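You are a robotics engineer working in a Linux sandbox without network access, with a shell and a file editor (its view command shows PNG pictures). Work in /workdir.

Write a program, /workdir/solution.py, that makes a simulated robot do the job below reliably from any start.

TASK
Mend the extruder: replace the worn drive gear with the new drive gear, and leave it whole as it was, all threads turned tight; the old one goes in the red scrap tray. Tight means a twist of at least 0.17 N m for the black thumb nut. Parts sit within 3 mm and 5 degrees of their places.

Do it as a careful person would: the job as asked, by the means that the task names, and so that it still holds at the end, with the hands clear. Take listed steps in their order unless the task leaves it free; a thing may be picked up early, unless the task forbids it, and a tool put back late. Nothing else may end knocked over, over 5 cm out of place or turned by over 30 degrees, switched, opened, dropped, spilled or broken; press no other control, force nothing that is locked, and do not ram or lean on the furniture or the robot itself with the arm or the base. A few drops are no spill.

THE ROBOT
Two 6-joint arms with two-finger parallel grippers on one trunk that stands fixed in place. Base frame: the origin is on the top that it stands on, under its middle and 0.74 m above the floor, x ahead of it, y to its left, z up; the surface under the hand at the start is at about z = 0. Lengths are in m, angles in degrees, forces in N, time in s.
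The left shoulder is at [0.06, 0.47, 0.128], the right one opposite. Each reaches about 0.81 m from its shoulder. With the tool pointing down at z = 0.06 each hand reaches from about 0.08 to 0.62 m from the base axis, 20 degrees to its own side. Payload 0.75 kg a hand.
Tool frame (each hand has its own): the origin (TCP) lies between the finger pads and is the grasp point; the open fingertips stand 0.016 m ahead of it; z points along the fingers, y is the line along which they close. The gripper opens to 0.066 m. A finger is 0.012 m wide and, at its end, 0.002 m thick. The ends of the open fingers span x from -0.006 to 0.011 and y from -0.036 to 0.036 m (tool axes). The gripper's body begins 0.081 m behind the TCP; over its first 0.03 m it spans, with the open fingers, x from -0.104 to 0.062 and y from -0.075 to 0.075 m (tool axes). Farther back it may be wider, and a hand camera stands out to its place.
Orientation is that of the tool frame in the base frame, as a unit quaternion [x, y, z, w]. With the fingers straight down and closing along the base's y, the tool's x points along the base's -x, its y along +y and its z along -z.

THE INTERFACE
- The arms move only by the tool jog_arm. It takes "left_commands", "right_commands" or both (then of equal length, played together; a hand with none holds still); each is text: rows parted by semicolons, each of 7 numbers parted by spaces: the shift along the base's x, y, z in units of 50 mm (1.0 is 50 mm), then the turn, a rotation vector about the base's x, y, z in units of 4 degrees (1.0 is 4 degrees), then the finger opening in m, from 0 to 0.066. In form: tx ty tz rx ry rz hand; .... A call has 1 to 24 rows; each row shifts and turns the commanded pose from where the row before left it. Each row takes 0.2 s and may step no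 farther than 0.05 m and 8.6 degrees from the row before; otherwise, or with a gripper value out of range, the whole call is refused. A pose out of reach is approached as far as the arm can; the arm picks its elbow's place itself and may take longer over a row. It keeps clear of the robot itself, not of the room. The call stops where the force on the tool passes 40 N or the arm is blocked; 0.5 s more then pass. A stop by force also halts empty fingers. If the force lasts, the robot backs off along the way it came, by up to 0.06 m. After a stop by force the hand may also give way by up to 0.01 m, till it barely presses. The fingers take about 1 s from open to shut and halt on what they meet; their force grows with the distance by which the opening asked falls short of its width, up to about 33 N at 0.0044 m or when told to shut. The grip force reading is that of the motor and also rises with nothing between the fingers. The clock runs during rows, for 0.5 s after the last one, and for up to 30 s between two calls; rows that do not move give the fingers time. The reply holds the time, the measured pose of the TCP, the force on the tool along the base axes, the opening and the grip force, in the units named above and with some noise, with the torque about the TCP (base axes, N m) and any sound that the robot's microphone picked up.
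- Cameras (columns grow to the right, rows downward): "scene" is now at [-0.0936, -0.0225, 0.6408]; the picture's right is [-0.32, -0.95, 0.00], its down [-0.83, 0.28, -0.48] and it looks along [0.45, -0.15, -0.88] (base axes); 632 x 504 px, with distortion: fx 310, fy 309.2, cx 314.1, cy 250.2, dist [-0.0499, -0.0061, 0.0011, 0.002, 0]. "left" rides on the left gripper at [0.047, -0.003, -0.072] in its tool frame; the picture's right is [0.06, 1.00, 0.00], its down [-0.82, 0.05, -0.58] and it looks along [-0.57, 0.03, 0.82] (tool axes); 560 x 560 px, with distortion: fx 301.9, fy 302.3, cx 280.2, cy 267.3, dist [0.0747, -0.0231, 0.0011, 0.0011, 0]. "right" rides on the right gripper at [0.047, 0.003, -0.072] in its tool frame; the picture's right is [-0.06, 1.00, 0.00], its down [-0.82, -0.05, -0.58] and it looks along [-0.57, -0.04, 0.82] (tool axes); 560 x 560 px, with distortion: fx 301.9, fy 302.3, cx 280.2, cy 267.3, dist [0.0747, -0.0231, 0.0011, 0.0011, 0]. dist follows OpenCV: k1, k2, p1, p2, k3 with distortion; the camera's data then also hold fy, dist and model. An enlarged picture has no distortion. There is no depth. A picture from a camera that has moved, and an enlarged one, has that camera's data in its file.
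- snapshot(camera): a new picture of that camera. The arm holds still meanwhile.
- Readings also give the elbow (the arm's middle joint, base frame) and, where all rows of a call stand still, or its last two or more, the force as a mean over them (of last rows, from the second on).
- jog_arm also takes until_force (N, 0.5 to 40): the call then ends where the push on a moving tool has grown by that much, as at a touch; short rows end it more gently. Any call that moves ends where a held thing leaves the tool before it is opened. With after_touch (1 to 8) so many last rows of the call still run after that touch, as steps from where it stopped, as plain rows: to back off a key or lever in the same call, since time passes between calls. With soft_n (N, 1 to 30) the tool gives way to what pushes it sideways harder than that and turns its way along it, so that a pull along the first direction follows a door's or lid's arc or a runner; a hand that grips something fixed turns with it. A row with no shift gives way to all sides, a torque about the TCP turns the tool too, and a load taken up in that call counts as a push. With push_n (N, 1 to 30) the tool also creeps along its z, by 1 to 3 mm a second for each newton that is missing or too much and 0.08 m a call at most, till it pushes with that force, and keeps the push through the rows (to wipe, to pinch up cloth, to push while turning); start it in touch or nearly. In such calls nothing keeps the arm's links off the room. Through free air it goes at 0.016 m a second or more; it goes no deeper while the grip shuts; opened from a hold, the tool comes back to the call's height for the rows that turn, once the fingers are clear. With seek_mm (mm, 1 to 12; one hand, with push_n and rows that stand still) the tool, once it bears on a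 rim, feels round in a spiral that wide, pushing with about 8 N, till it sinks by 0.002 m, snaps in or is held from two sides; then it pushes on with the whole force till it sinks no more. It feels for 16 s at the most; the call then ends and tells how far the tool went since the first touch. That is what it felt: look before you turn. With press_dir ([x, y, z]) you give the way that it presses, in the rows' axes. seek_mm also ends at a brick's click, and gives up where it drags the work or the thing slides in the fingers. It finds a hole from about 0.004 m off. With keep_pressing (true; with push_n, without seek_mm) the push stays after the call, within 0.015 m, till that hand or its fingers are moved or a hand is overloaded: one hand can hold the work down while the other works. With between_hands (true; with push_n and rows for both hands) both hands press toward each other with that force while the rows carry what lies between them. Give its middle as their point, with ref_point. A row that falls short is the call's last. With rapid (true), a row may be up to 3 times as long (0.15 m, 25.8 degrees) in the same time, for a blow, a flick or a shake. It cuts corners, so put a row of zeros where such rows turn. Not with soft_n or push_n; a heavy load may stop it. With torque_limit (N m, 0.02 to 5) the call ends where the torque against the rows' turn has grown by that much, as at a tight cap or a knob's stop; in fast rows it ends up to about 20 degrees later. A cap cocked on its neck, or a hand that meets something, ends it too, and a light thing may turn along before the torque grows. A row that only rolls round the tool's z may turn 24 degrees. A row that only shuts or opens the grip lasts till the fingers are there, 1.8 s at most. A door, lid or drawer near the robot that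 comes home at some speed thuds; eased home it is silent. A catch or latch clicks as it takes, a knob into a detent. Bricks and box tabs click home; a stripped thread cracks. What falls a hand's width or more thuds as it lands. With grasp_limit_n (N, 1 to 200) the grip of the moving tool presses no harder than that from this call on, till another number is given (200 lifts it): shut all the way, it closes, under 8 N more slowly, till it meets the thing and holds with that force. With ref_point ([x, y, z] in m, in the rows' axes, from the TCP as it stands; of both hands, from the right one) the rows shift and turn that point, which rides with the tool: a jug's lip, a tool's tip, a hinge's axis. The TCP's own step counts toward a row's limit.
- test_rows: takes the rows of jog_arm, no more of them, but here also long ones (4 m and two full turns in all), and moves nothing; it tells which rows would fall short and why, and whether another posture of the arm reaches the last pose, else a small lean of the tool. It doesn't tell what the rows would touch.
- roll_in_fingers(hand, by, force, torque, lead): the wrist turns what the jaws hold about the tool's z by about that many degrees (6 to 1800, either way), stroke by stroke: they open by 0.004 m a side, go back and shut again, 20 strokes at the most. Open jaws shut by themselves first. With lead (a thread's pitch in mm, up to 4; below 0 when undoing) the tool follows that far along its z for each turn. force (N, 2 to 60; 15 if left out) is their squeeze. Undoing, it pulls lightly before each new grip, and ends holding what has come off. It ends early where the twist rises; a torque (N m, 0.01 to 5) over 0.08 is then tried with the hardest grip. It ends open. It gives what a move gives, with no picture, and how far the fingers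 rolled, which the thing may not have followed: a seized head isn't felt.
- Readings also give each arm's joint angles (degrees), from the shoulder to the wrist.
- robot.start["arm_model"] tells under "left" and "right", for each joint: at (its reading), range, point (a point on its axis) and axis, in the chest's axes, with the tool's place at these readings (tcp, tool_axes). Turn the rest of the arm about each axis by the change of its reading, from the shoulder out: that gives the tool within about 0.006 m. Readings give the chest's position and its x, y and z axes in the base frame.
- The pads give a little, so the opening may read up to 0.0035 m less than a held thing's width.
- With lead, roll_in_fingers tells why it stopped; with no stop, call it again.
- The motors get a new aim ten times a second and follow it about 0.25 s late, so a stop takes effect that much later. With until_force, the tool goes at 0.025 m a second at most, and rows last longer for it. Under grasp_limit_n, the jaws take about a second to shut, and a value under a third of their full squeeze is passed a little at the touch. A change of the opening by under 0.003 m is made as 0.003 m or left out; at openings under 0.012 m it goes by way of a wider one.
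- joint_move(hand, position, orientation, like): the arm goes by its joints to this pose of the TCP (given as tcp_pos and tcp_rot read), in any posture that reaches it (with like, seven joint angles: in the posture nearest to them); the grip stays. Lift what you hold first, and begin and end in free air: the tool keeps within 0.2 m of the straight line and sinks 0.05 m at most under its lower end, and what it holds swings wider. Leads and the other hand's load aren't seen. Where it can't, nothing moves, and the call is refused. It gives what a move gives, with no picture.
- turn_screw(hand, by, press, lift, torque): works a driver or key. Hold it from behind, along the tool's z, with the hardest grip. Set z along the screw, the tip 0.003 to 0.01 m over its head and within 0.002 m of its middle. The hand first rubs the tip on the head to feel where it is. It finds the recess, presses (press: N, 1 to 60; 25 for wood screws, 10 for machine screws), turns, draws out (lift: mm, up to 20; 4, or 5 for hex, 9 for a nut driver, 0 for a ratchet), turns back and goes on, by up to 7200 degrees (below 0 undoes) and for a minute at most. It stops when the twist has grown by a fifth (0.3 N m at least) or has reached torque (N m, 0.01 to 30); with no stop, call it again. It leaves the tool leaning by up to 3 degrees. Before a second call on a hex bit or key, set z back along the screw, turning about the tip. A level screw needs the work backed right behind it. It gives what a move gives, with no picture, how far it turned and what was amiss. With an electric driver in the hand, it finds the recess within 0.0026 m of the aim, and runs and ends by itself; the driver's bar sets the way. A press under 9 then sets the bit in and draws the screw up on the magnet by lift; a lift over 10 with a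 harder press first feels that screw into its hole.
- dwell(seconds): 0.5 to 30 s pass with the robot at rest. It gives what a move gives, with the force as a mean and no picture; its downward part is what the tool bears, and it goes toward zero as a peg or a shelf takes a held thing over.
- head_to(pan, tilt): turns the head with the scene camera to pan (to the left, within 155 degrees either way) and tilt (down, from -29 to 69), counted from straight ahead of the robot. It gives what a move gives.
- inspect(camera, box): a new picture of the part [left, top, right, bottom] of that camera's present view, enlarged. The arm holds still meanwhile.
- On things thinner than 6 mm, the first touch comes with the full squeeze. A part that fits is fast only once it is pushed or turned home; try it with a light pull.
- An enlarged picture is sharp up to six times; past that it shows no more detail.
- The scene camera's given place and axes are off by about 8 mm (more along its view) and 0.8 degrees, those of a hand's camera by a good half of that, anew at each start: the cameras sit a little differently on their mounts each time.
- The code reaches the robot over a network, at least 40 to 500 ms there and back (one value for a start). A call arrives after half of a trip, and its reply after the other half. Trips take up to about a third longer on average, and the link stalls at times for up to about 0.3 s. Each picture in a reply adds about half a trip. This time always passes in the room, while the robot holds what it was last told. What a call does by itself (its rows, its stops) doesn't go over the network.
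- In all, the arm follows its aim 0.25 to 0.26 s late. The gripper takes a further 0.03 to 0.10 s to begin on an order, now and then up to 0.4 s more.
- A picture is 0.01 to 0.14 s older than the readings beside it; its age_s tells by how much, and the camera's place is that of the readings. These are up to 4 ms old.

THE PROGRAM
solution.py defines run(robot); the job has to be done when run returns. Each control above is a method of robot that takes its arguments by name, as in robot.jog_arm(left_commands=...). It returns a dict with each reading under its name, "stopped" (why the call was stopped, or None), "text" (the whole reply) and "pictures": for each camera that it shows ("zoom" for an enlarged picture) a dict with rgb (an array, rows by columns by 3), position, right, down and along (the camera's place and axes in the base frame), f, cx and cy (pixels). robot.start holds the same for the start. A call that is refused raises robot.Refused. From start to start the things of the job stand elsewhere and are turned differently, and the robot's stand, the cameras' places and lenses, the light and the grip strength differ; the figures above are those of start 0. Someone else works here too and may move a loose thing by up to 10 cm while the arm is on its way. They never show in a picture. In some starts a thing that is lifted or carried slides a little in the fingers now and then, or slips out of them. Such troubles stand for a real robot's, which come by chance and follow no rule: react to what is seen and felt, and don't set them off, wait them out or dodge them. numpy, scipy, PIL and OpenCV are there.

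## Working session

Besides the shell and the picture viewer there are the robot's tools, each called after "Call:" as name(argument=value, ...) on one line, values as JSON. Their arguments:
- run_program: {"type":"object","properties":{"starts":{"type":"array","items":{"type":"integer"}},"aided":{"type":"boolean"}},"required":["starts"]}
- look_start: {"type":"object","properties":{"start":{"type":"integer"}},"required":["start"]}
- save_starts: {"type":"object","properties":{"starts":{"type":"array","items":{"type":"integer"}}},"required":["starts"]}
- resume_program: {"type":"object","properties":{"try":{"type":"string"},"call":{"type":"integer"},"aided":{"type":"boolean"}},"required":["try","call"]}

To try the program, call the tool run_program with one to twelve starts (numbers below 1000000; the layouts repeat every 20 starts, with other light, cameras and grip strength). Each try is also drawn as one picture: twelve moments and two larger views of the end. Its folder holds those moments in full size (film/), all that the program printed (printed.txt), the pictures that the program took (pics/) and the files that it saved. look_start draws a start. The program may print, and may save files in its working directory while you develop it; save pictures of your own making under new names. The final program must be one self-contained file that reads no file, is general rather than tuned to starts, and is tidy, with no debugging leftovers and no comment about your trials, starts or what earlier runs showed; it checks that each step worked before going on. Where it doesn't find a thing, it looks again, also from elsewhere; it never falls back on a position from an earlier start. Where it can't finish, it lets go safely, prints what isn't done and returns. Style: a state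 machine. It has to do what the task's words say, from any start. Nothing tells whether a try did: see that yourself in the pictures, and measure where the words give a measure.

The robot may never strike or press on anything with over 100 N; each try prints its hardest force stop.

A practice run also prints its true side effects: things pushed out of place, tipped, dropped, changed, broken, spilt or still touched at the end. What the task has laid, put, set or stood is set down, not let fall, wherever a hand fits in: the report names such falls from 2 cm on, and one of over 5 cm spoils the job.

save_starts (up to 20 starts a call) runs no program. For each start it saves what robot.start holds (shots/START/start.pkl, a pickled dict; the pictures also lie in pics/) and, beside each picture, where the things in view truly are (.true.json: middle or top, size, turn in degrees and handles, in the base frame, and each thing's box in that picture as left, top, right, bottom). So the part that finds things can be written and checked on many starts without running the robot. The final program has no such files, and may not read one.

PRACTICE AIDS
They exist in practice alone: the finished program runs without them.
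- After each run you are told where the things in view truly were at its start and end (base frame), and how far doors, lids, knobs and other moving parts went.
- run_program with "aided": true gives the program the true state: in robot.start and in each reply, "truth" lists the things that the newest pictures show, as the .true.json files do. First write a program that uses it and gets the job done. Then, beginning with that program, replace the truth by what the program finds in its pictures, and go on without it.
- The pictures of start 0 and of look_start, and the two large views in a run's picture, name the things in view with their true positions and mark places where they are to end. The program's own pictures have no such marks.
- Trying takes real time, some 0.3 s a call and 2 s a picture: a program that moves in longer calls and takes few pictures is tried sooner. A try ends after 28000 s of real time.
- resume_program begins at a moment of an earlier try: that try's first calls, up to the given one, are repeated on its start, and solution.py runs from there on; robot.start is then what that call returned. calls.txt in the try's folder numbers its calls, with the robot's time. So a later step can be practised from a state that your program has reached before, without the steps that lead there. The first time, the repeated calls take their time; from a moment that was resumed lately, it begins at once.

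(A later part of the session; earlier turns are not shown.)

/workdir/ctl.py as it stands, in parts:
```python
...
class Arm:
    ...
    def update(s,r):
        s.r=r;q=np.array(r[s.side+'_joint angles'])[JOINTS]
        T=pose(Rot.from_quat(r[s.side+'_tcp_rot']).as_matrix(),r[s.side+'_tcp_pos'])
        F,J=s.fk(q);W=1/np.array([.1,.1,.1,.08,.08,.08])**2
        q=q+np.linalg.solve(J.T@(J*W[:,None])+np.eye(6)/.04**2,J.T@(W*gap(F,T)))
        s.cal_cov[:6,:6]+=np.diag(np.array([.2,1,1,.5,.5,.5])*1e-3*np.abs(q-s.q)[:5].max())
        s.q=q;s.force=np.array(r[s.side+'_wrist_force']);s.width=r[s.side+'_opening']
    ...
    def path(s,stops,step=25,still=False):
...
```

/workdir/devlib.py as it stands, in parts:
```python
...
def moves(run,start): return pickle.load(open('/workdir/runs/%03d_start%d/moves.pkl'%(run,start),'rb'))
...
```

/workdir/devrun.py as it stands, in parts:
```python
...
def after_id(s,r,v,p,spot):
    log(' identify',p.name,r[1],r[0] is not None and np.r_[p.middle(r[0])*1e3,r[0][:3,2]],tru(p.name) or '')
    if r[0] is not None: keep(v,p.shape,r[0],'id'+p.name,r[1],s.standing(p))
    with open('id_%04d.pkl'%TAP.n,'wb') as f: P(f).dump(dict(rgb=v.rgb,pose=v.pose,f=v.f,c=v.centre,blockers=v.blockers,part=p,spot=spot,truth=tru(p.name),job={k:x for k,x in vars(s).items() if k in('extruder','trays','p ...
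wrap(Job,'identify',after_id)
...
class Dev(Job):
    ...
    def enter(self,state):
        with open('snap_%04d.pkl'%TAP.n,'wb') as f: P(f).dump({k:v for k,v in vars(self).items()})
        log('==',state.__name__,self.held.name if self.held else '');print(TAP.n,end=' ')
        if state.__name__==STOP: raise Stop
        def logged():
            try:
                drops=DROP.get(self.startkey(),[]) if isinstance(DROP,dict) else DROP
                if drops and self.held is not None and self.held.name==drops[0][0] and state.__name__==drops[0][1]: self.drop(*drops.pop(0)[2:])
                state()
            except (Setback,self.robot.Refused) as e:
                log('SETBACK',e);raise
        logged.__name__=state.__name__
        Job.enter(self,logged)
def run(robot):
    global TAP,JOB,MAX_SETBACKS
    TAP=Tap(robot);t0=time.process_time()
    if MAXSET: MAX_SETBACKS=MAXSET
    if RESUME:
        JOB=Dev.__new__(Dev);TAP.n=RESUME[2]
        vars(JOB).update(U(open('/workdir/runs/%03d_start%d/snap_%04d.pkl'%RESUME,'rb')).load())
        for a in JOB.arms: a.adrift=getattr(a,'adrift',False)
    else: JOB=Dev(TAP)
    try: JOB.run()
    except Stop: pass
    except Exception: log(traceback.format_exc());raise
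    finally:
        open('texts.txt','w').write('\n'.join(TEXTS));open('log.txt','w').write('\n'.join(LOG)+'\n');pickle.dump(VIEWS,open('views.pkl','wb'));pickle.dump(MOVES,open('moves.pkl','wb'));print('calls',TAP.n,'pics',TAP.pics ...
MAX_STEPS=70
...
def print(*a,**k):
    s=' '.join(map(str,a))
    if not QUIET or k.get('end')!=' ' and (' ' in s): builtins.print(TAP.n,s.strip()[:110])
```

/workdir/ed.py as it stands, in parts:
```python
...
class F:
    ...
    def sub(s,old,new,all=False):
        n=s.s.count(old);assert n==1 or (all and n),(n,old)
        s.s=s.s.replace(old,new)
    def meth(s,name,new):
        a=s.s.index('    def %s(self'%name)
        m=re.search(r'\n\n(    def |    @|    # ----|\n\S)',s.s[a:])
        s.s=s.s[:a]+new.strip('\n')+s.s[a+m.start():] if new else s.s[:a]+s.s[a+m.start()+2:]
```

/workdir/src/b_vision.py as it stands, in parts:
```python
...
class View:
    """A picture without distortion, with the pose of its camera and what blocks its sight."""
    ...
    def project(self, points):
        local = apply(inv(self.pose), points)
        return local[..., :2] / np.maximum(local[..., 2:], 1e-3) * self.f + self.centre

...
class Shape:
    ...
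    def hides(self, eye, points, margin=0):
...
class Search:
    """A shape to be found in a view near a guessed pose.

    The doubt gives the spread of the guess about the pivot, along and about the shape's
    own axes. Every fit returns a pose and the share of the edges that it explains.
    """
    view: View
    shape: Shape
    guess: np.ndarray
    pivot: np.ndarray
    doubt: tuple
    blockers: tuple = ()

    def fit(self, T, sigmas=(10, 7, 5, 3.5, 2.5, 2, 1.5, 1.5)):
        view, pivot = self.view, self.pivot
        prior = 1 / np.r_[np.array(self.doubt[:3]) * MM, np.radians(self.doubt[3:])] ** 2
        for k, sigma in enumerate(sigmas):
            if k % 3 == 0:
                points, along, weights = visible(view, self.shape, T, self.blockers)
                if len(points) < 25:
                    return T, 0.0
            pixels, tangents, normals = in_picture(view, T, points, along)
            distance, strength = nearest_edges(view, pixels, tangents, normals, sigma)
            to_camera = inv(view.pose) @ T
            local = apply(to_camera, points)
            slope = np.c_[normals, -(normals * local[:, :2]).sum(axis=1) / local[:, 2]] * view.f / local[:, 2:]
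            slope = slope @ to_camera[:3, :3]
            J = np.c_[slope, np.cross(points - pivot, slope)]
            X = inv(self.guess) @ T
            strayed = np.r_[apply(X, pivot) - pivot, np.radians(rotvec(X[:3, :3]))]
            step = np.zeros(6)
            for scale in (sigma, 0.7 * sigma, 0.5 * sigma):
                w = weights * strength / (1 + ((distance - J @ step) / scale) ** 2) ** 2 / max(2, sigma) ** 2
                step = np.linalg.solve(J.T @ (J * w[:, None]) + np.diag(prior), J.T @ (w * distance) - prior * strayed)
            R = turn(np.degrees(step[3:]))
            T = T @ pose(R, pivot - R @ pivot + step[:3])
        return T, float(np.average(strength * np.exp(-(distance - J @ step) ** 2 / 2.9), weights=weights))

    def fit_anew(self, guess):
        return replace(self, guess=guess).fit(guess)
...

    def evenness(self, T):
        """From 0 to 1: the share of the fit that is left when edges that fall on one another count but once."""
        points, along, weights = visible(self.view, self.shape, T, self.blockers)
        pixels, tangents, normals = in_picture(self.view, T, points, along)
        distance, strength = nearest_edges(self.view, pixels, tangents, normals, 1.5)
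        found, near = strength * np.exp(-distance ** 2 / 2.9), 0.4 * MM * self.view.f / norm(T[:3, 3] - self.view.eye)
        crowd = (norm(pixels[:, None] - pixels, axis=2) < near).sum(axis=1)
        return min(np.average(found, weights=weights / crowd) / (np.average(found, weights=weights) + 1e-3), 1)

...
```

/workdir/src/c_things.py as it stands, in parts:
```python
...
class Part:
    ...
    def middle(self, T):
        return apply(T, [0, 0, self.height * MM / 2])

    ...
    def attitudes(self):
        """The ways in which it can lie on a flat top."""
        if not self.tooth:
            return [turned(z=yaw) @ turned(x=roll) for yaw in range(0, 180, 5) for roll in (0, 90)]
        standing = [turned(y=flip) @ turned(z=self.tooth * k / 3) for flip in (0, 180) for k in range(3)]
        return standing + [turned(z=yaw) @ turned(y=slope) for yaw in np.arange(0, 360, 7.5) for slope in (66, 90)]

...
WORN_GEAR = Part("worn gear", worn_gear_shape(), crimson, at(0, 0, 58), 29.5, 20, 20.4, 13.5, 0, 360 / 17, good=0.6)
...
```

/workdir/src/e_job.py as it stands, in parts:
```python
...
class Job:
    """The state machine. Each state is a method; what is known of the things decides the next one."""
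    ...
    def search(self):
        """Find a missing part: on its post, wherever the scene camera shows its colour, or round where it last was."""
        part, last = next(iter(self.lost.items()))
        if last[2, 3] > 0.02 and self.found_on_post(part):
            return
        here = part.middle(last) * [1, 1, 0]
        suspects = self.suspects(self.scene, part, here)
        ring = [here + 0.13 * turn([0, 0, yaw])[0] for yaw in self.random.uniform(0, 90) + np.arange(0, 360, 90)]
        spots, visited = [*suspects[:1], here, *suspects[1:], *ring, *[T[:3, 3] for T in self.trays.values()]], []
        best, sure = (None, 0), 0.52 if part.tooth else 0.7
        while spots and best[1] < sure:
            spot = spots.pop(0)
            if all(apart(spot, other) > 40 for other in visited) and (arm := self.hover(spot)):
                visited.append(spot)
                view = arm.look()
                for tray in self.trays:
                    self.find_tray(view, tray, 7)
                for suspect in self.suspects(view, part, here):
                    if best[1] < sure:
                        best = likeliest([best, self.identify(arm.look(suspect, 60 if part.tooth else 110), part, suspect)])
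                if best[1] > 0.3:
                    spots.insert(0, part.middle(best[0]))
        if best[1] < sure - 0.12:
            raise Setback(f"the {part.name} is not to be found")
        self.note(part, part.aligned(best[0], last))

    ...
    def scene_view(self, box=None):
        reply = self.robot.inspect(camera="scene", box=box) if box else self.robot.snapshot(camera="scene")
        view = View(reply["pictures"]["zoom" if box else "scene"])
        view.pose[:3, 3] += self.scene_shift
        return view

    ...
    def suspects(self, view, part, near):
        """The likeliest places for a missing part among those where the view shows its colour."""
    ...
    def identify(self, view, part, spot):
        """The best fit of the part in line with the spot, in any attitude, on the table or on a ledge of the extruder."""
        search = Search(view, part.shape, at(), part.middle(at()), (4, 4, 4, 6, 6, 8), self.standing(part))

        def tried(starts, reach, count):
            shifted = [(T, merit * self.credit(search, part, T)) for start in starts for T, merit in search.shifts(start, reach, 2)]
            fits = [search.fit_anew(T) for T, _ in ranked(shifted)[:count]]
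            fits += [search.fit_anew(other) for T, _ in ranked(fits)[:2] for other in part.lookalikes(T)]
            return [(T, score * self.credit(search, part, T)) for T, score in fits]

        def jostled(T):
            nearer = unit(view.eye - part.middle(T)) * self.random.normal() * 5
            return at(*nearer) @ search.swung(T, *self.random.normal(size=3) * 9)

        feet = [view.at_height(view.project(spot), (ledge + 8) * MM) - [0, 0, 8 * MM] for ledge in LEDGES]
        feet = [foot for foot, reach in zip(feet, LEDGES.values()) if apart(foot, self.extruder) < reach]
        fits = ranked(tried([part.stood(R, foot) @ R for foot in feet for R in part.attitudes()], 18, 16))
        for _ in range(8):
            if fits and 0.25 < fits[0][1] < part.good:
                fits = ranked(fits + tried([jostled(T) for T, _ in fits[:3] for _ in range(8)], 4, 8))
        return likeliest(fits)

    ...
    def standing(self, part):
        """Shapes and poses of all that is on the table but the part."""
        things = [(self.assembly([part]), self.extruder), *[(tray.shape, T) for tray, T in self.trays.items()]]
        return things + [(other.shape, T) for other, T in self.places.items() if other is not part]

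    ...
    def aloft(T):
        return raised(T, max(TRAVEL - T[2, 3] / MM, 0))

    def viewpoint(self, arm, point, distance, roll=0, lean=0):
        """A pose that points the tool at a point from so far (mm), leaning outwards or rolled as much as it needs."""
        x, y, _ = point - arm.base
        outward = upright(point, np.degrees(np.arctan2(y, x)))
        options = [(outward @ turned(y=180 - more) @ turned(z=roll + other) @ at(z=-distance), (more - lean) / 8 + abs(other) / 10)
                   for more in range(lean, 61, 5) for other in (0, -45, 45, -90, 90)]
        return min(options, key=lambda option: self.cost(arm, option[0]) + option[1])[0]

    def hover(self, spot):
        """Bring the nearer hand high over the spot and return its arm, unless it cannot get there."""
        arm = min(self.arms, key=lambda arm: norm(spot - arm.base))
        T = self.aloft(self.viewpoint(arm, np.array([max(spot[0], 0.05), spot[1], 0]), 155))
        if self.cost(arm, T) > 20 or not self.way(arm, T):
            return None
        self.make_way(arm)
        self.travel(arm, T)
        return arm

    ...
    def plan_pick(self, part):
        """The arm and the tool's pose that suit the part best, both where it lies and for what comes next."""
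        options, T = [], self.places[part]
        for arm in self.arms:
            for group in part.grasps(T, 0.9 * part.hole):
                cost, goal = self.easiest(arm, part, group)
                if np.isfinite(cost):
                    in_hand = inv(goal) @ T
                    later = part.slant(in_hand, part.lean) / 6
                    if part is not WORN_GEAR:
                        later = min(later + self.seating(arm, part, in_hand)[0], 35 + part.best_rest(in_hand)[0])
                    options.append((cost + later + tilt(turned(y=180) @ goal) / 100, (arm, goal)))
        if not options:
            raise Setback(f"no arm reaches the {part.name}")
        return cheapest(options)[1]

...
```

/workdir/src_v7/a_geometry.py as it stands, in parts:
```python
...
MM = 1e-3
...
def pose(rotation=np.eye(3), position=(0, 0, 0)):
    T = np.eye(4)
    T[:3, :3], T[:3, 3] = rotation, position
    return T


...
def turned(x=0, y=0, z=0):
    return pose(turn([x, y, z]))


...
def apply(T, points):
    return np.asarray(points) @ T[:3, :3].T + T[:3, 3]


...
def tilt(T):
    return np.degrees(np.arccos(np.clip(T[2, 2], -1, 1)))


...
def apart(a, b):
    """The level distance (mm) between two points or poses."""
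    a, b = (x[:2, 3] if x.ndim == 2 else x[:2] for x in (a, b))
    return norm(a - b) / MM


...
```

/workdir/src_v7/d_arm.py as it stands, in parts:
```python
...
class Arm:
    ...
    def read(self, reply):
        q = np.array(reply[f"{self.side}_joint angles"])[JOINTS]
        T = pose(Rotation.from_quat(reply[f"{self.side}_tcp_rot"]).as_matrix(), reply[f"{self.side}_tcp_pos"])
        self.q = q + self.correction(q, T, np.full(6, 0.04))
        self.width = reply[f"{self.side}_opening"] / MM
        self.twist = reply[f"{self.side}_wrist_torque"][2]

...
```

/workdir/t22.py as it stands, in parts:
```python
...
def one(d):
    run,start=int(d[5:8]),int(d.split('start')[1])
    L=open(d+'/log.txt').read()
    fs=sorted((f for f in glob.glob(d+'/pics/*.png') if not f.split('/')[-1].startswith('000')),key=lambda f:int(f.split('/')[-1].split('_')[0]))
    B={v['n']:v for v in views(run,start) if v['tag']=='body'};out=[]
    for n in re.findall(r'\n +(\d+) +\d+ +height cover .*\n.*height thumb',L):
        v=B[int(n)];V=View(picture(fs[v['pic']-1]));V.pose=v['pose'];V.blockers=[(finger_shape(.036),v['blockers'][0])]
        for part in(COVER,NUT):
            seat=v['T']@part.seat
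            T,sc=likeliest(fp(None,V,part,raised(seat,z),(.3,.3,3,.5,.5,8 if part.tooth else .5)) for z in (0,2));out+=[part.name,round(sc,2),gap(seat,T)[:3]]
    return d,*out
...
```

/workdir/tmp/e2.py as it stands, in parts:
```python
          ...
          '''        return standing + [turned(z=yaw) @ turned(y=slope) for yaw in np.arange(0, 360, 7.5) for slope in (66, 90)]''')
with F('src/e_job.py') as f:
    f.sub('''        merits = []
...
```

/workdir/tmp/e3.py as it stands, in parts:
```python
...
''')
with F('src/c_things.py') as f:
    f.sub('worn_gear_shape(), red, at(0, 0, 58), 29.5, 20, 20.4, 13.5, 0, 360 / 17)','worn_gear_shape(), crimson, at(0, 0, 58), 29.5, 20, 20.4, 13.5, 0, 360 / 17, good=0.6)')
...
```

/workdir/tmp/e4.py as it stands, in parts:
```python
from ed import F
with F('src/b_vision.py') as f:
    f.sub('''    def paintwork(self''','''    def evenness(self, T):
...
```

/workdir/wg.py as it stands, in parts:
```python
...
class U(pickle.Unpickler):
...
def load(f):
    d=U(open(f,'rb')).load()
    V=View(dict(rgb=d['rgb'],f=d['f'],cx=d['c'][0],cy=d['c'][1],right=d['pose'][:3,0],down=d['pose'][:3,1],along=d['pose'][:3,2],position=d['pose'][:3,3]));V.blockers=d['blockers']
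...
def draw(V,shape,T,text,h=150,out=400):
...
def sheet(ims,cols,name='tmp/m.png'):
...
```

```bash
cd /workdir && cat > tmp/e5.py <<'EOF'
from ed import F
with F('src/b_vision.py') as f:
    f.meth('evenness','')
    f.sub('''    own axes. Every fit returns a pose and the share of the edges that it explains.
''','''    own axes. Every fit returns a pose and the share of the edges that it explains. A wary
    search counts edges that fall on one another but once.
''')
    f.sub('''    blockers: tuple = ()
''','''    blockers: tuple = ()
    wary: bool = False
''')
    f.sub('''            T = T @ pose(R, pivot - R @ pivot + step[:3])
''','''            T = T @ pose(R, pivot - R @ pivot + step[:3])
        if self.wary:
            weights = weights / (norm(pixels[:, None] - pixels, axis=2) < 0.4 * MM * view.f / local[:, 2]).sum(axis=1)
''')
with F('src/e_job.py') as f:
    f.sub('(4, 4, 4, 6, 6, 8), self.standing(part))','(4, 4, 4, 6, 6, 8), self.standing(part), wary=True)')
EOF
python3 tmp/e5.py && cat > tmp/g5.py <<'EOF'
from wg import *
from multiprocessing import Pool
pos,neg=pickle.load(open('tmp/wids.pkl','rb'));rs=np.random.default_rng(0)
P=[r for r in pos if not ('start95' in r[0] and int(r[0][-8:-4]) in (280,320,327,340,404,430,451,471,483))]
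P=[r for r in P if '94' in r[0][:17]][::4]+[r for r in P if '94' not in r[0][:17]][::2]
N=[r for r in neg if (r[0][14:16],int(r[0][-8:-4])) in (('94',660),('97',275),('97',421),('97',234),('94',634),('97',373),('97',200))]+[neg[i] for i in rs.choice(len(neg),25,replace=False)]
p2,n2=pickle.load(open('tmp/ids.pkl','rb'))
P+=[r for r in p2 if r[1]!='cover'][:24]+[r for r in p2 if r[1]=='cover'][::40]
def one(r):
    V,j,d=load(r[0]);T,sc=j.identify(V,d['part'],d['spot'])
    return r,sc,(None if T is None else np.r_[d['part'].middle(T)*1e3-np.array(r[3][0])*1e3,tilt(T)])
with Pool(2) as p:
    for X in (P,N):
        print('--')
        for r,sc,e in p.map(one,X):
            if sc>.2 or X is P: print(r[0][5:-4],r[1],'%.2f'%sc,e.round() if e is not None else e,r[3][2])
EOF
time python3 tmp/g5.py
```

```text
--
063_start94/id_0201 worn gear 0.49 [-0.  0.  5. 90.] 90
063_start94/id_0224 worn gear 0.60 [-0.  4. -5. 90.] 90
063_start94/id_0254 worn gear 0.49 [ 1. -1.  4. 90.] 90
063_start94/id_0284 worn gear 0.50 [-0.  1.  5. 90.] 90
063_start94/id_0332 worn gear 0.50 [-1.  1.  4. 90.] 90
063_start94/id_0363 worn gear 0.52 [-0.  1.  4. 90.] 90
063_start94/id_0395 worn gear 0.65 [ 0.  2.  1. 89.] 90
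063_start94/id_0421 worn gear 0.67 [ 1.  4. -5. 89.] 90
063_start94/id_0470 worn gear 0.50 [-0.  1.  3. 90.] 90
063_start94/id_0496 worn gear 0.47 [-0.  1.  4. 90.] 90
063_start94/id_0531 worn gear 0.51 [ 1. -1.  4. 91.] 90
063_start94/id_0557 worn gear 0.48 [ 1. -0.  4. 91.] 90
063_start94/id_0583 worn gear 0.48 [ 1. -0.  4. 91.] 90
063_start94/id_0603 worn gear 0.49 [ 1. -0.  4. 90.] 90
063_start94/id_0633 worn gear 0.48 [-0.  1.  4. 90.] 90
063_start94/id_0677 worn gear 0.62 [-4. -3.  3. 91.] 90
063_start95/id_0176 worn gear 0.63 [-7. -3.  2. 66.] 66
063_start95/id_0196 worn gear 0.61 [-9. -3.  7. 68.] 66
063_start95/id_0221 worn gear 0.70 [-8. -3.  3. 65.] 66
063_start95/id_0251 worn gear 0.60 [-7. -3.  4. 57.] 66
063_start95/id_0385 worn gear 0.59 [-7. -2.  2. 67.] 66
063_start97/id_0208 worn gear 0.57 [  4.   5.  -1. 177.] 180
063_start97/id_0255 worn gear 0.57 [  4.   6.   0. 177.] 180
063_start97/id_0277 worn gear 0.00 [-152.  -79.  105.   90.] 180
063_start97/id_0311 worn gear 0.66 [ -3.  -4.  -1. 177.] 180
063_start97/id_0323 worn gear 0.44 [  1.   6.   3. 178.] 180
063_start97/id_0331 worn gear 0.10 [15.  6. -3. 61.] 180
063_start97/id_0357 worn gear 0.52 [  2.   5.   2. 177.] 180
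063_start97/id_0371 worn gear 0.35 [  1.   6.   1. 173.] 180
042_start12/id_0241 new gear 0.64 [ 2.  3.  1. 89.] 90
045_start13/id_0292 thumb nut 0.81 [-1. -5.  1.  2.] 0
045_start16/id_0275 thumb nut 0.63 [-2. -1.  3.  2.] 0
045_start18/id_0246 new gear 0.58 [-7. -3.  3. 89.] 90
046_start21/id_0129 thumb nut 0.50 [ -0.   5.   3. 180.] 180
046_start21/id_0273 new gear 0.63 [-1.  5.  0. 90.] 90
046_start24/id_0131 thumb nut 0.22 [-14.  -1.  -2.  66.] 26
046_start24/id_0140 thumb nut 0.17 [-8.  3.  3. 65.] 26
046_start24/id_0286 new gear 0.58 [-11.   6.   2.  89.] 90
046_start24/id_0407 thumb nut 0.53 [-9.  5.  4. 90.] 90
046_start24/id_0435 thumb nut 0.64 [-10.   4.  -0.  90.] 90
046_start24/id_0458 thumb nut 0.54 [-10.   5.   2.  90.] 90
046_start24/id_0486 thumb nut 0.61 [-8.  7.  2. 90.] 90
046_start27/id_0223 new gear 0.58 [-2.  1. -3. 93.] 90
046_start30/id_0126 thumb nut 0.58 [ 0. -2.  2. 91.] 90
046_start30/id_0128 thumb nut 0.60 [-0. -2.  5. 90.] 90
046_start21/id_0355 cover 0.70 [ 1. -5.  0. 92.] 90
046_start21/id_1053 cover 0.77 [ 1. -2.  0. 91.] 90
046_start27/id_0282 cover 0.80 [-1.  2.  2. 90.] 90
046_start27/id_0667 cover 0.80 [-2.  3.  1. 90.] 90
046_start27/id_0997 cover 0.81 [-1.  3.  2. 90.] 90
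046_start27/id_1379 cover 0.77 [-1.  3.  1. 90.] 90
046_start27/id_1753 cover 0.78 [-2.  3.  1. 90.] 90
--
063_start94/id_0660 worn gear 0.25 [-81.  16.  58.  69.] 90
063_start97/id_0234 worn gear 0.21 [-137.  -91.   71.   84.] 180
063_start97/id_0275 worn gear 0.30 [-132.  -84.   84.   78.] 180
063_start97/id_0421 worn gear 0.24 [-109.  -37.   58.   74.] 180
063_start94/id_0661 worn gear 0.33 [-81.  24.  62.  70.] 90
063_start97/id_0215 worn gear 0.31 [-133.  -82.   81.   77.] 180
063_start97/id_0234 worn gear 0.21 [-137.  -91.   71.   84.] 180
real	4m29.913s
user	8m26.465s
sys	0m0.770s
```

```bash
cd /workdir && cat > tmp/g6.py <<'EOF'
from wg import *
ims=[]
for f in ('046_start24/id_0131','046_start24/id_0140','046_start21/id_0129','063_start97/id_0371'):
    V,j,d=load('runs/'+f+'.pkl');T,sc=j.identify(V,d['part'],d['spot']);print(f,sc,tilt(T),d['truth']);ims.append(draw(V,d['part'].shape,T,f,200))
sheet(ims,4)
EOF
SRC=src_v7 python3 tmp/g6.py & 
cat > tmp/g7.py <<'EOF'
from wg import *
import re
def picture(f):
    m=json.load(open(f[:-4]+'.json'));m['rgb']=cv2.imread(f)[...,::-1];return m
out=[]
for st in (94,95,97,98):
    d0='runs/063_start%d/'%st
    fs=sorted((f for f in glob.glob(d0+'pics/*.png') if not f.split('/')[-1].startswith('000')),key=lambda f:int(f.split('/')[-1].split('_')[0]))
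    calls=[int(l.split()[0][1:]) for l in open(d0+'texts.txt') if l.startswith('#') and l.split()[1] in('inspect','snapshot')]
    L=open(d0+'log.txt').read().split('\n');seen=set()
    for k,l in enumerate(L):
        if ' suspects ' not in l: continue
        n=int(l.split()[0]);true=np.array(eval(l[l.index('(['):])[0])
        if os.path.exists(d0+'id_%04d.pkl'%(n+1)) and '== search' not in L[k-1] and 'height' not in L[k-1] and 'identify' in L[k+1]:
            _,j,d=load(d0+'id_%04d.pkl'%(n+1))
            if calls.index(n)>=len(fs): continue
            V=View(picture(fs[calls.index(n)]));V.pose=d['pose'];V.blockers=d['blockers'];tag='hand'
        else:
            m=max(int(f[-8:-4]) for f in glob.glob(d0+'snap_*.pkl') if int(f[-8:-4])<=n)
            j=Job.__new__(Job);vars(j).update(U(open(d0+'snap_%04d.pkl'%m,'rb')).load());V=j.scene;tag='scene'
        px=V.project(true)
        if not((px>10)&(px<V.size-10)).all() or any(b.hides(apply(inv(B),V.eye),apply(inv(B),[true]))[0] for b,B in V.blockers): continue
        key=(tag,tuple((V.eye*30).round()),tuple((V.pose[:3,2]*8).round()))
        if key in seen: continue
        seen.add(key);t=time.time()
        sus=j.suspects(V,WORN_GEAR,j.extruder[:3,3]);ds=[round(apart(s,true)) for s in sus]
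        print(st,n,tag,ds,'%.1fs'%(time.time()-t))
EOF
python3 tmp/g7.py; wait
```

```text
046_start24/id_0131 0.1940447987367917 85.40630962470146 ([0.276, 0.027, 0.098], 82.0, 26)
046_start24/id_0140 0.5871129913729408 25.634194304957518 ([0.276, 0.027, 0.098], 82.0, 26)
046_start21/id_0129 0.5163015758198861 179.5629784338618 ([0.367, 0.02, 0.007], 101.0, 180)
063_start97/id_0371 0.16091391526211518 86.25288609201931 ([0.36, 0.089, 0.01], 44.0, 180)
94 197 scene [8, 195, 152, 119] 1.1s
94 199 hand [56, 12, 101, 138] 0.5s
94 205 hand [8, 113, 182, 141] 0.6s
94 223 hand [15, 143, 85, 178] 0.8s
94 269 hand [15, 231, 83, 238] 0.8s
94 394 hand [5, 165, 235, 115] 0.5s
94 413 hand [73, 119, 141, 102] 0.6s
94 511 scene [195, 8, 149, 117] 1.3s
94 591 hand [55, 9, 14, 101] 0.5s
94 629 scene [195, 8, 149, 117] 1.1s
94 655 scene [195, 8, 152, 119] 1.0s
95 183 scene [3, 230, 72, 232] 1.0s
95 187 hand [74, 78, 5, 59] 0.5s
95 193 hand [5, 68, 61, 63] 0.6s
95 218 hand [77, 5, 63, 48] 0.7s
95 243 hand [82, 2, 60, 237] 0.4s
95 249 hand [4, 80, 83, 62] 0.6s
95 260 hand [307, 421, 216, 369] 0.7s
95 273 hand [385, 445, 497, 456] 0.6s
95 308 scene [3, 229, 72, 235] 1.1s
95 332 scene [227, 5, 72, 229] 1.2s
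95 370 scene [3, 230, 75, 235] 1.0s
95 382 hand [74, 78, 5, 57] 0.5s
95 443 scene [3, 229, 72, 232] 1.0s
95 464 hand [76, 5, 59, 60] 0.5s
97 197 scene [146, 301, 108, 10] 1.1s
97 199 hand [136, 188, 39, 156] 0.5s
97 205 hand [89, 131, 169, 136] 0.5s
97 211 hand [137, 246, 6, 196] 0.5s
97 246 hand [136, 188, 39, 156] 0.5s
97 259 hand [142, 243, 114, 14] 0.5s
97 272 hand [135, 246, 195, 9] 0.5s
97 293 hand [136, 11, 161, 184] 0.4s
97 310 hand [20, 265, 198, 160] 0.4s
97 321 hand [135, 9, 193, 85] 0.4s
97 353 hand [19, 123, 115, 247] 0.4s
```

```bash
cd /workdir && grep -n "MOVED\|SETBACK" runs/063_start95/log.txt | cut -c1-220; grep -n -B1 -A14 "^#198 " runs/063_start95/texts.txt | cut -c1-330; grep -n "MOVED" runs/063_start94/log.txt runs/063_start97/log.txt| cut -c1-200
```

```text
174: 157   286 SETBACK dropped on purpose
243: 198   371 SETBACK the right arm was stopped: the pose is out of reach
365: 302   656 SETBACK the right arm was stopped: the pose is out of reach
384: 315   691 MOVED extruder leaflet [12. 10.  0.] 3.00 0 hands [0.28 0.33 0.21] [ 0.48 -0.22  0.06]
418: 344   779 SETBACK the right arm was stopped: the pose is out of reach
443: 364   830 SETBACK the right arm was stopped: the pose is out of reach
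504: 413   986 MOVED extruder leaflet [6. 5. 0.] 1.00 0 hands [0.28 0.33 0.21] [ 0.5  -0.22  0.07]
532: 434  1054 SETBACK the right arm was stopped: the pose is out of reach
652: 530  1352 SETBACK the red tray is not where it was
663: 538  1370 SETBACK the left arm does not reach so far
3569-4.72 times; it has an f, cx and cy of its own
3570:#198 jog_arm {'right_commands': '-0.0120 0.0020 0.0660 0.1100 -0.0700 0.0500 0.0340;-0.1340 -0.1860 -0.0060 0.0400 0.1100 -1.9700 0.0340;-0.1340 -0.1840 -0.0060 0.0500 0.1100 -1.9600 0.0340;-0.1340 -0.1840 -0.0040 0.0500 0.1200 -1.9600 0.0340;-0.1340 -0.1840 -0.0060 0.0500 0.1100 -1.9600 0.0340;-0.1360 -0.1840 -0.0060 0.040
3571-t: 371.4
3572-left_tcp_pos: [0.2785, 0.3407, 0.2103]
3573-left_tcp_rot: [-0.001, 1.0, -0.008, 0.008]
3574-left_wrist_force: [0.5, -0.2, -0.2]
3575-left_wrist_torque: [0.03, -0.01, -0.01]
3576-left_opening: 0.0659
3577-left_grasp_force: 0.1
3578-left_joint angles: [30.3, -20.6, 0.0, 114.4, 0.3, 85.0, 30.3]
3579-left_elbow: [0.0168, 0.4951, 0.4298]
3580-right_tcp_pos: [0.0788, -0.4317, 0.1565]
3581-right_tcp_rot: [0.836, 0.547, 0.023, -0.016]
3582-right_wrist_force: [5.1, 4.9, 5.3]
3583-right_wrist_torque: [0.32, -0.16, -0.02]
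3584-right_opening: 0.0338
```

```bash
cd /workdir && for n in 198 302 344; do awk -v n="#$n" '$1==n{p=1;print substr($0,1,120);next} /^#/{p=0} p' runs/063_start95/texts.txt | grep -v "^left\|^chest\|^head" | cut -c1-420; done; awk '$1>=300 && $1<=330' runs/063_start95/log.txt | grep -v "push\|tray \|settle\|scene\|SAID" | cut -c1-170
```

```text
#198 jog_arm {'right_commands': '-0.0120 0.0020 0.0660 0.1100 -0.0700 0.0500 0.0340;-0.1340 -0.1860 -0.0060 0.0400 0.110
t: 371.4
right_tcp_pos: [0.0788, -0.4317, 0.1565]
right_tcp_rot: [0.836, 0.547, 0.023, -0.016]
right_wrist_force: [5.1, 4.9, 5.3]
right_wrist_torque: [0.32, -0.16, -0.02]
right_opening: 0.0338
right_grasp_force: 0.2
right_joint angles: [62.4, -69.7, 0.0, 146.6, 0.3, 99.9, 176.0]
right_elbow: [-0.0611, -0.7012, 0.2879]
right hand out of reach, approached as far as the arm can: row 24 (row 24: joint 6 at its end (1 is at the shoulder); short by 0.012 m and 8.0 degrees)
right joints allow a turn about the tool's z of: [0.0, -40.0]
#302 jog_arm {'right_commands': '0.0235 -0.1177 0.0000 0.0000 0.0000 0.0000 0.0384'}
t: 655.8
right_tcp_pos: [0.1054, -0.481, 0.1567]
right_tcp_rot: [0.905, 0.424, 0.032, 0.011]
right_wrist_force: [-2.2, 3.1, 4.2]
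right_wrist_torque: [0.09, 0.33, -0.08]
right_opening: 0.0389
right_grasp_force: 0.1
right_joint angles: [-22.1, -69.0, 0.0, 146.5, 1.9, 99.0, 108.0]
right_elbow: [-0.18, -0.3731, 0.291]
right joints allow a turn about the tool's z of: [70.0, -30.0]
#344 jog_arm {'right_commands': '0.0231 -0.1178 0.0000 0.0000 0.0000 0.0000 0.0384'}
t: 779.3
right_tcp_pos: [0.1043, -0.4803, 0.157]
right_tcp_rot: [0.904, 0.425, 0.039, 0.015]
right_wrist_force: [-1.1, 1.4, 2.9]
right_wrist_torque: [-0.08, 0.03, -0.06]
right_opening: 0.0389
right_grasp_force: 0.1
right_joint angles: [-22.2, -70.0, 0.0, 146.6, 2.1, 99.2, 107.8]
right_elbow: [-0.182, -0.3711, 0.286]
right joints allow a turn about the tool's z of: [70.0, 0.0]
 300   648  identify worn gear 0.06 [ 508.12 -498.84   11.71   -0.98    0.01   -0.18] ([0.283, -0.246, 0.014], -103.0, 66)
 302   656 SETBACK the right arm was stopped: the pose is out of reach
 302   656 == regroup 
 302   656 == survey 
 308   665  leaflet [[-0.01 -0.01  0.14]] ([0.52, 0.007, 0.133], -85.0, 0)
 308   665 == search 
 308   665  suspects [[440.0, -452.0], [425.0, -500.0], [494.0, -467.0], [224.0, -263.0]] ([0.283, -0.246, 0.014], -103.0, 66)
 310   671  suspects [] ([0.283, -0.246, 0.014], -103.0, 66)
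 312   675  suspects [[488.0, -212.0], [431.0, -293.0]] ([0.283, -0.246, 0.014], -103.0, 66)
 313   675  identify worn gear 0.52 [ 460.59 -203.62   15.7     0.34   -0.93   -0.15] ([0.283, -0.246, 0.014], -103.0, 66)
 313   675 == pick_up 
 313   675  plan right [ 465.44 -217.05   21.44] [-0.23  0.65 -0.72] [14.51 35.63 89.75 49.09 66.11 56.93]
 315   691 MOVED extruder leaflet [12. 10.  0.] 3.00 0 hands [0.28 0.33 0.21] [ 0.48 -0.22  0.06]
 316   691  part worn gear 0.36 [22.04 10.77  0.1   0.21 -0.13 -5.65] ([0.283, -0.246, 0.014], -103.0, 66)
 316   691  identify worn gear 0.52 [ 476.75 -193.4    10.03    0.55   -0.8    -0.26] ([0.283, -0.246, 0.014], -103.0, 66)
 316   691 == pick_up 
 316   691  plan right [ 473.4  -199.13   20.62] [ 0.48  0.55 -0.68] [  26.15   21.09  119.33  107.19   14.25 -105.87]
 320   708  part worn gear 0.45 [-1.38 -4.65  1.66 -4.09  2.13 -3.58] ([0.283, -0.246, 0.014], -103.0, 66)
 320   708  identify worn gear 0.54 [ 475.24 -199.76   15.76    0.42   -0.89   -0.17] ([0.283, -0.246, 0.014], -103.0, 66)
 327   732  part worn gear 0.04 [-0.3  -0.12 -0.17  0.86 -1.79  0.01] ([0.283, -0.246, 0.014], -103.0, 66)
 327   732  identify worn gear 0.19 [ 486.61 -199.38   23.68    0.38   -0.91   -0.14] ([0.283, -0.246, 0.014], -103.0, 66)
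 327   732 LOST worn gear [ 471.08 -190.83   17.49  -65.04   99.99] ([0.283, -0.246, 0.014], -103.0, 66)
 327   732 == survey 
```

```bash
cd /workdir && cat > tmp/g8.py <<'EOF'
from wg import *
d=U(open('runs/063_start95/snap_0183.pkl','rb')).load()
print(d['right'].limits,d['left'].limits)
M=pickle.load(open('runs/063_start95/moves.pkl','rb'))
for m in M:
    if m['stopped']: w=np.array(m['way']);print(m['n'],m['side'],m['q0'],'->',w[-1],'max',w.max(0),'min',w.min(0))
import collections
C=collections.Counter()
for f in sorted(glob.glob('runs/05[2-9]*/moves.pkl')+glob.glob('runs/061*/moves.pkl')):
    for m in pickle.load(open(f,'rb')):
        w=np.array(m['way']);L=d[m['side']].limits;s=np.minimum(w-L[:,0],L[:,1]-w)
        if s.min()<4 and m['n']>2: print(f[5:16],m['n'],m['side'],s.min(0),m['stopped'])
EOF
python3 tmp/g8.py | cut -c1-220 | head -50
```

```text
[[-175.  175.]
 [-104.   70.]
 [   2.  178.]
 [-175.  175.]
 [-105.  126.]
 [-175.  175.]] [[-175.  175.]
 [-104.   70.]
 [   2.  178.]
 [-175.  175.]
 [-105.  126.]
 [-175.  175.]]
198 right [ 54.34 -11.7  117.48   1.31  72.58  -4.71] -> [-149.93  -74.74  147.55    1.3   105.4    -4.5 ] max [137.3  -13.85 147.6    1.45 107.14 174.91] min [-149.93  -76.57  119.57    1.23   72.64 -173.56]
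302 right [-2.2  16.15 82.09  1.2  79.62 -4.59] -> [-149.93  -74.74  147.55    1.3   105.4    -4.5 ] max [ -2.23  11.63 147.55   1.33 105.4  119.04] min [-149.93  -74.74   88.63    1.1    72.96   -4.5 ]
344 right [-2.16 15.5  83.78  1.22 78.89 -4.31] -> [-149.93  -74.74  147.55    1.3   105.4    -4.5 ] max [ -2.2   11.06 147.55   1.34 105.4  118.88] min [-149.93  -74.74   90.13    1.23   72.57   -4.5 ]
364 right [-2.69 13.99 85.31  1.32 78.6  -4.7 ] -> [-149.93  -74.74  147.55    1.3   105.4    -4.5 ] max [ -2.72   9.64 147.55   1.33 105.4  118.29] min [-149.93  -74.74   91.44    1.18   72.86   -4.5 ]
434 right [-1.52 15.96 82.99  1.49 79.11 -4.7 ] -> [-149.93  -74.74  147.55    1.3   105.4    -4.5 ] max [ -1.56  11.45 147.55   1.47 105.4  119.88] min [-149.93  -74.74   89.47    1.29   72.47   -4.5 ]
```

```bash
cd /workdir && cat > tmp/e6.py <<'EOF'
from ed import F
with F('src/c_things.py') as f:
    f.sub('''        """The ways in which it can lie on a flat top."""''','''        """The ways in which it can stand, lie or lean."""''')
    f.sub('''for yaw in np.arange(0, 360, 7.5) for slope in (66, 90)]''','''for yaw in range(0, 360, 9) for slope in (30, 66, 90, 150)]''')
with F('src/e_job.py') as f:
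    f.sub('''        T = self.aloft(self.viewpoint(arm, np.array([max(spot[0], 0.05), spot[1], 0]), 155))
''','''        nearest = 0.05 if abs(spot[1]) < 0.3 else 0.24       # clear of the shoulders
        T = self.aloft(self.viewpoint(arm, np.array([max(spot[0], nearest), spot[1], 0]), 155))
''')
    f.sub('''        """The arm and the tool's pose that suit the part best, both where it lies and for what comes next."""''',
          '''        """The arm and the pose that suit the part best, where it lies and for what comes next; varied after setbacks."""''')
    f.sub('''                    options.append((cost + later + tilt(turned(y=180) @ goal) / 100, (arm, goal)))
''','''                    whim = self.random.uniform(0, 2) * max(self.setbacks - 1, 0)
                    options.append((cost + later + whim + tilt(turned(y=180) @ goal) / 100, (arm, goal)))
''')
EOF
python3 tmp/e6.py && python3 tmp/g6.py && sh mk.sh 'MAXSET=8;DROP=[("worn gear","scrap")]'
```

```text
046_start24/id_0131 0.5313449893438209 24.872111588016555 ([0.276, 0.027, 0.098], 82.0, 26)
046_start24/id_0140 0.5995620428817585 27.220707431557248 ([0.276, 0.027, 0.098], 82.0, 26)
046_start21/id_0129 0.5038636673924017 179.56297843386432 ([0.367, 0.02, 0.007], 101.0, 180)
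063_start97/id_0371 0.34352133677030744 170.8442232374723 ([0.36, 0.089, 0.01], 44.0, 180)
```

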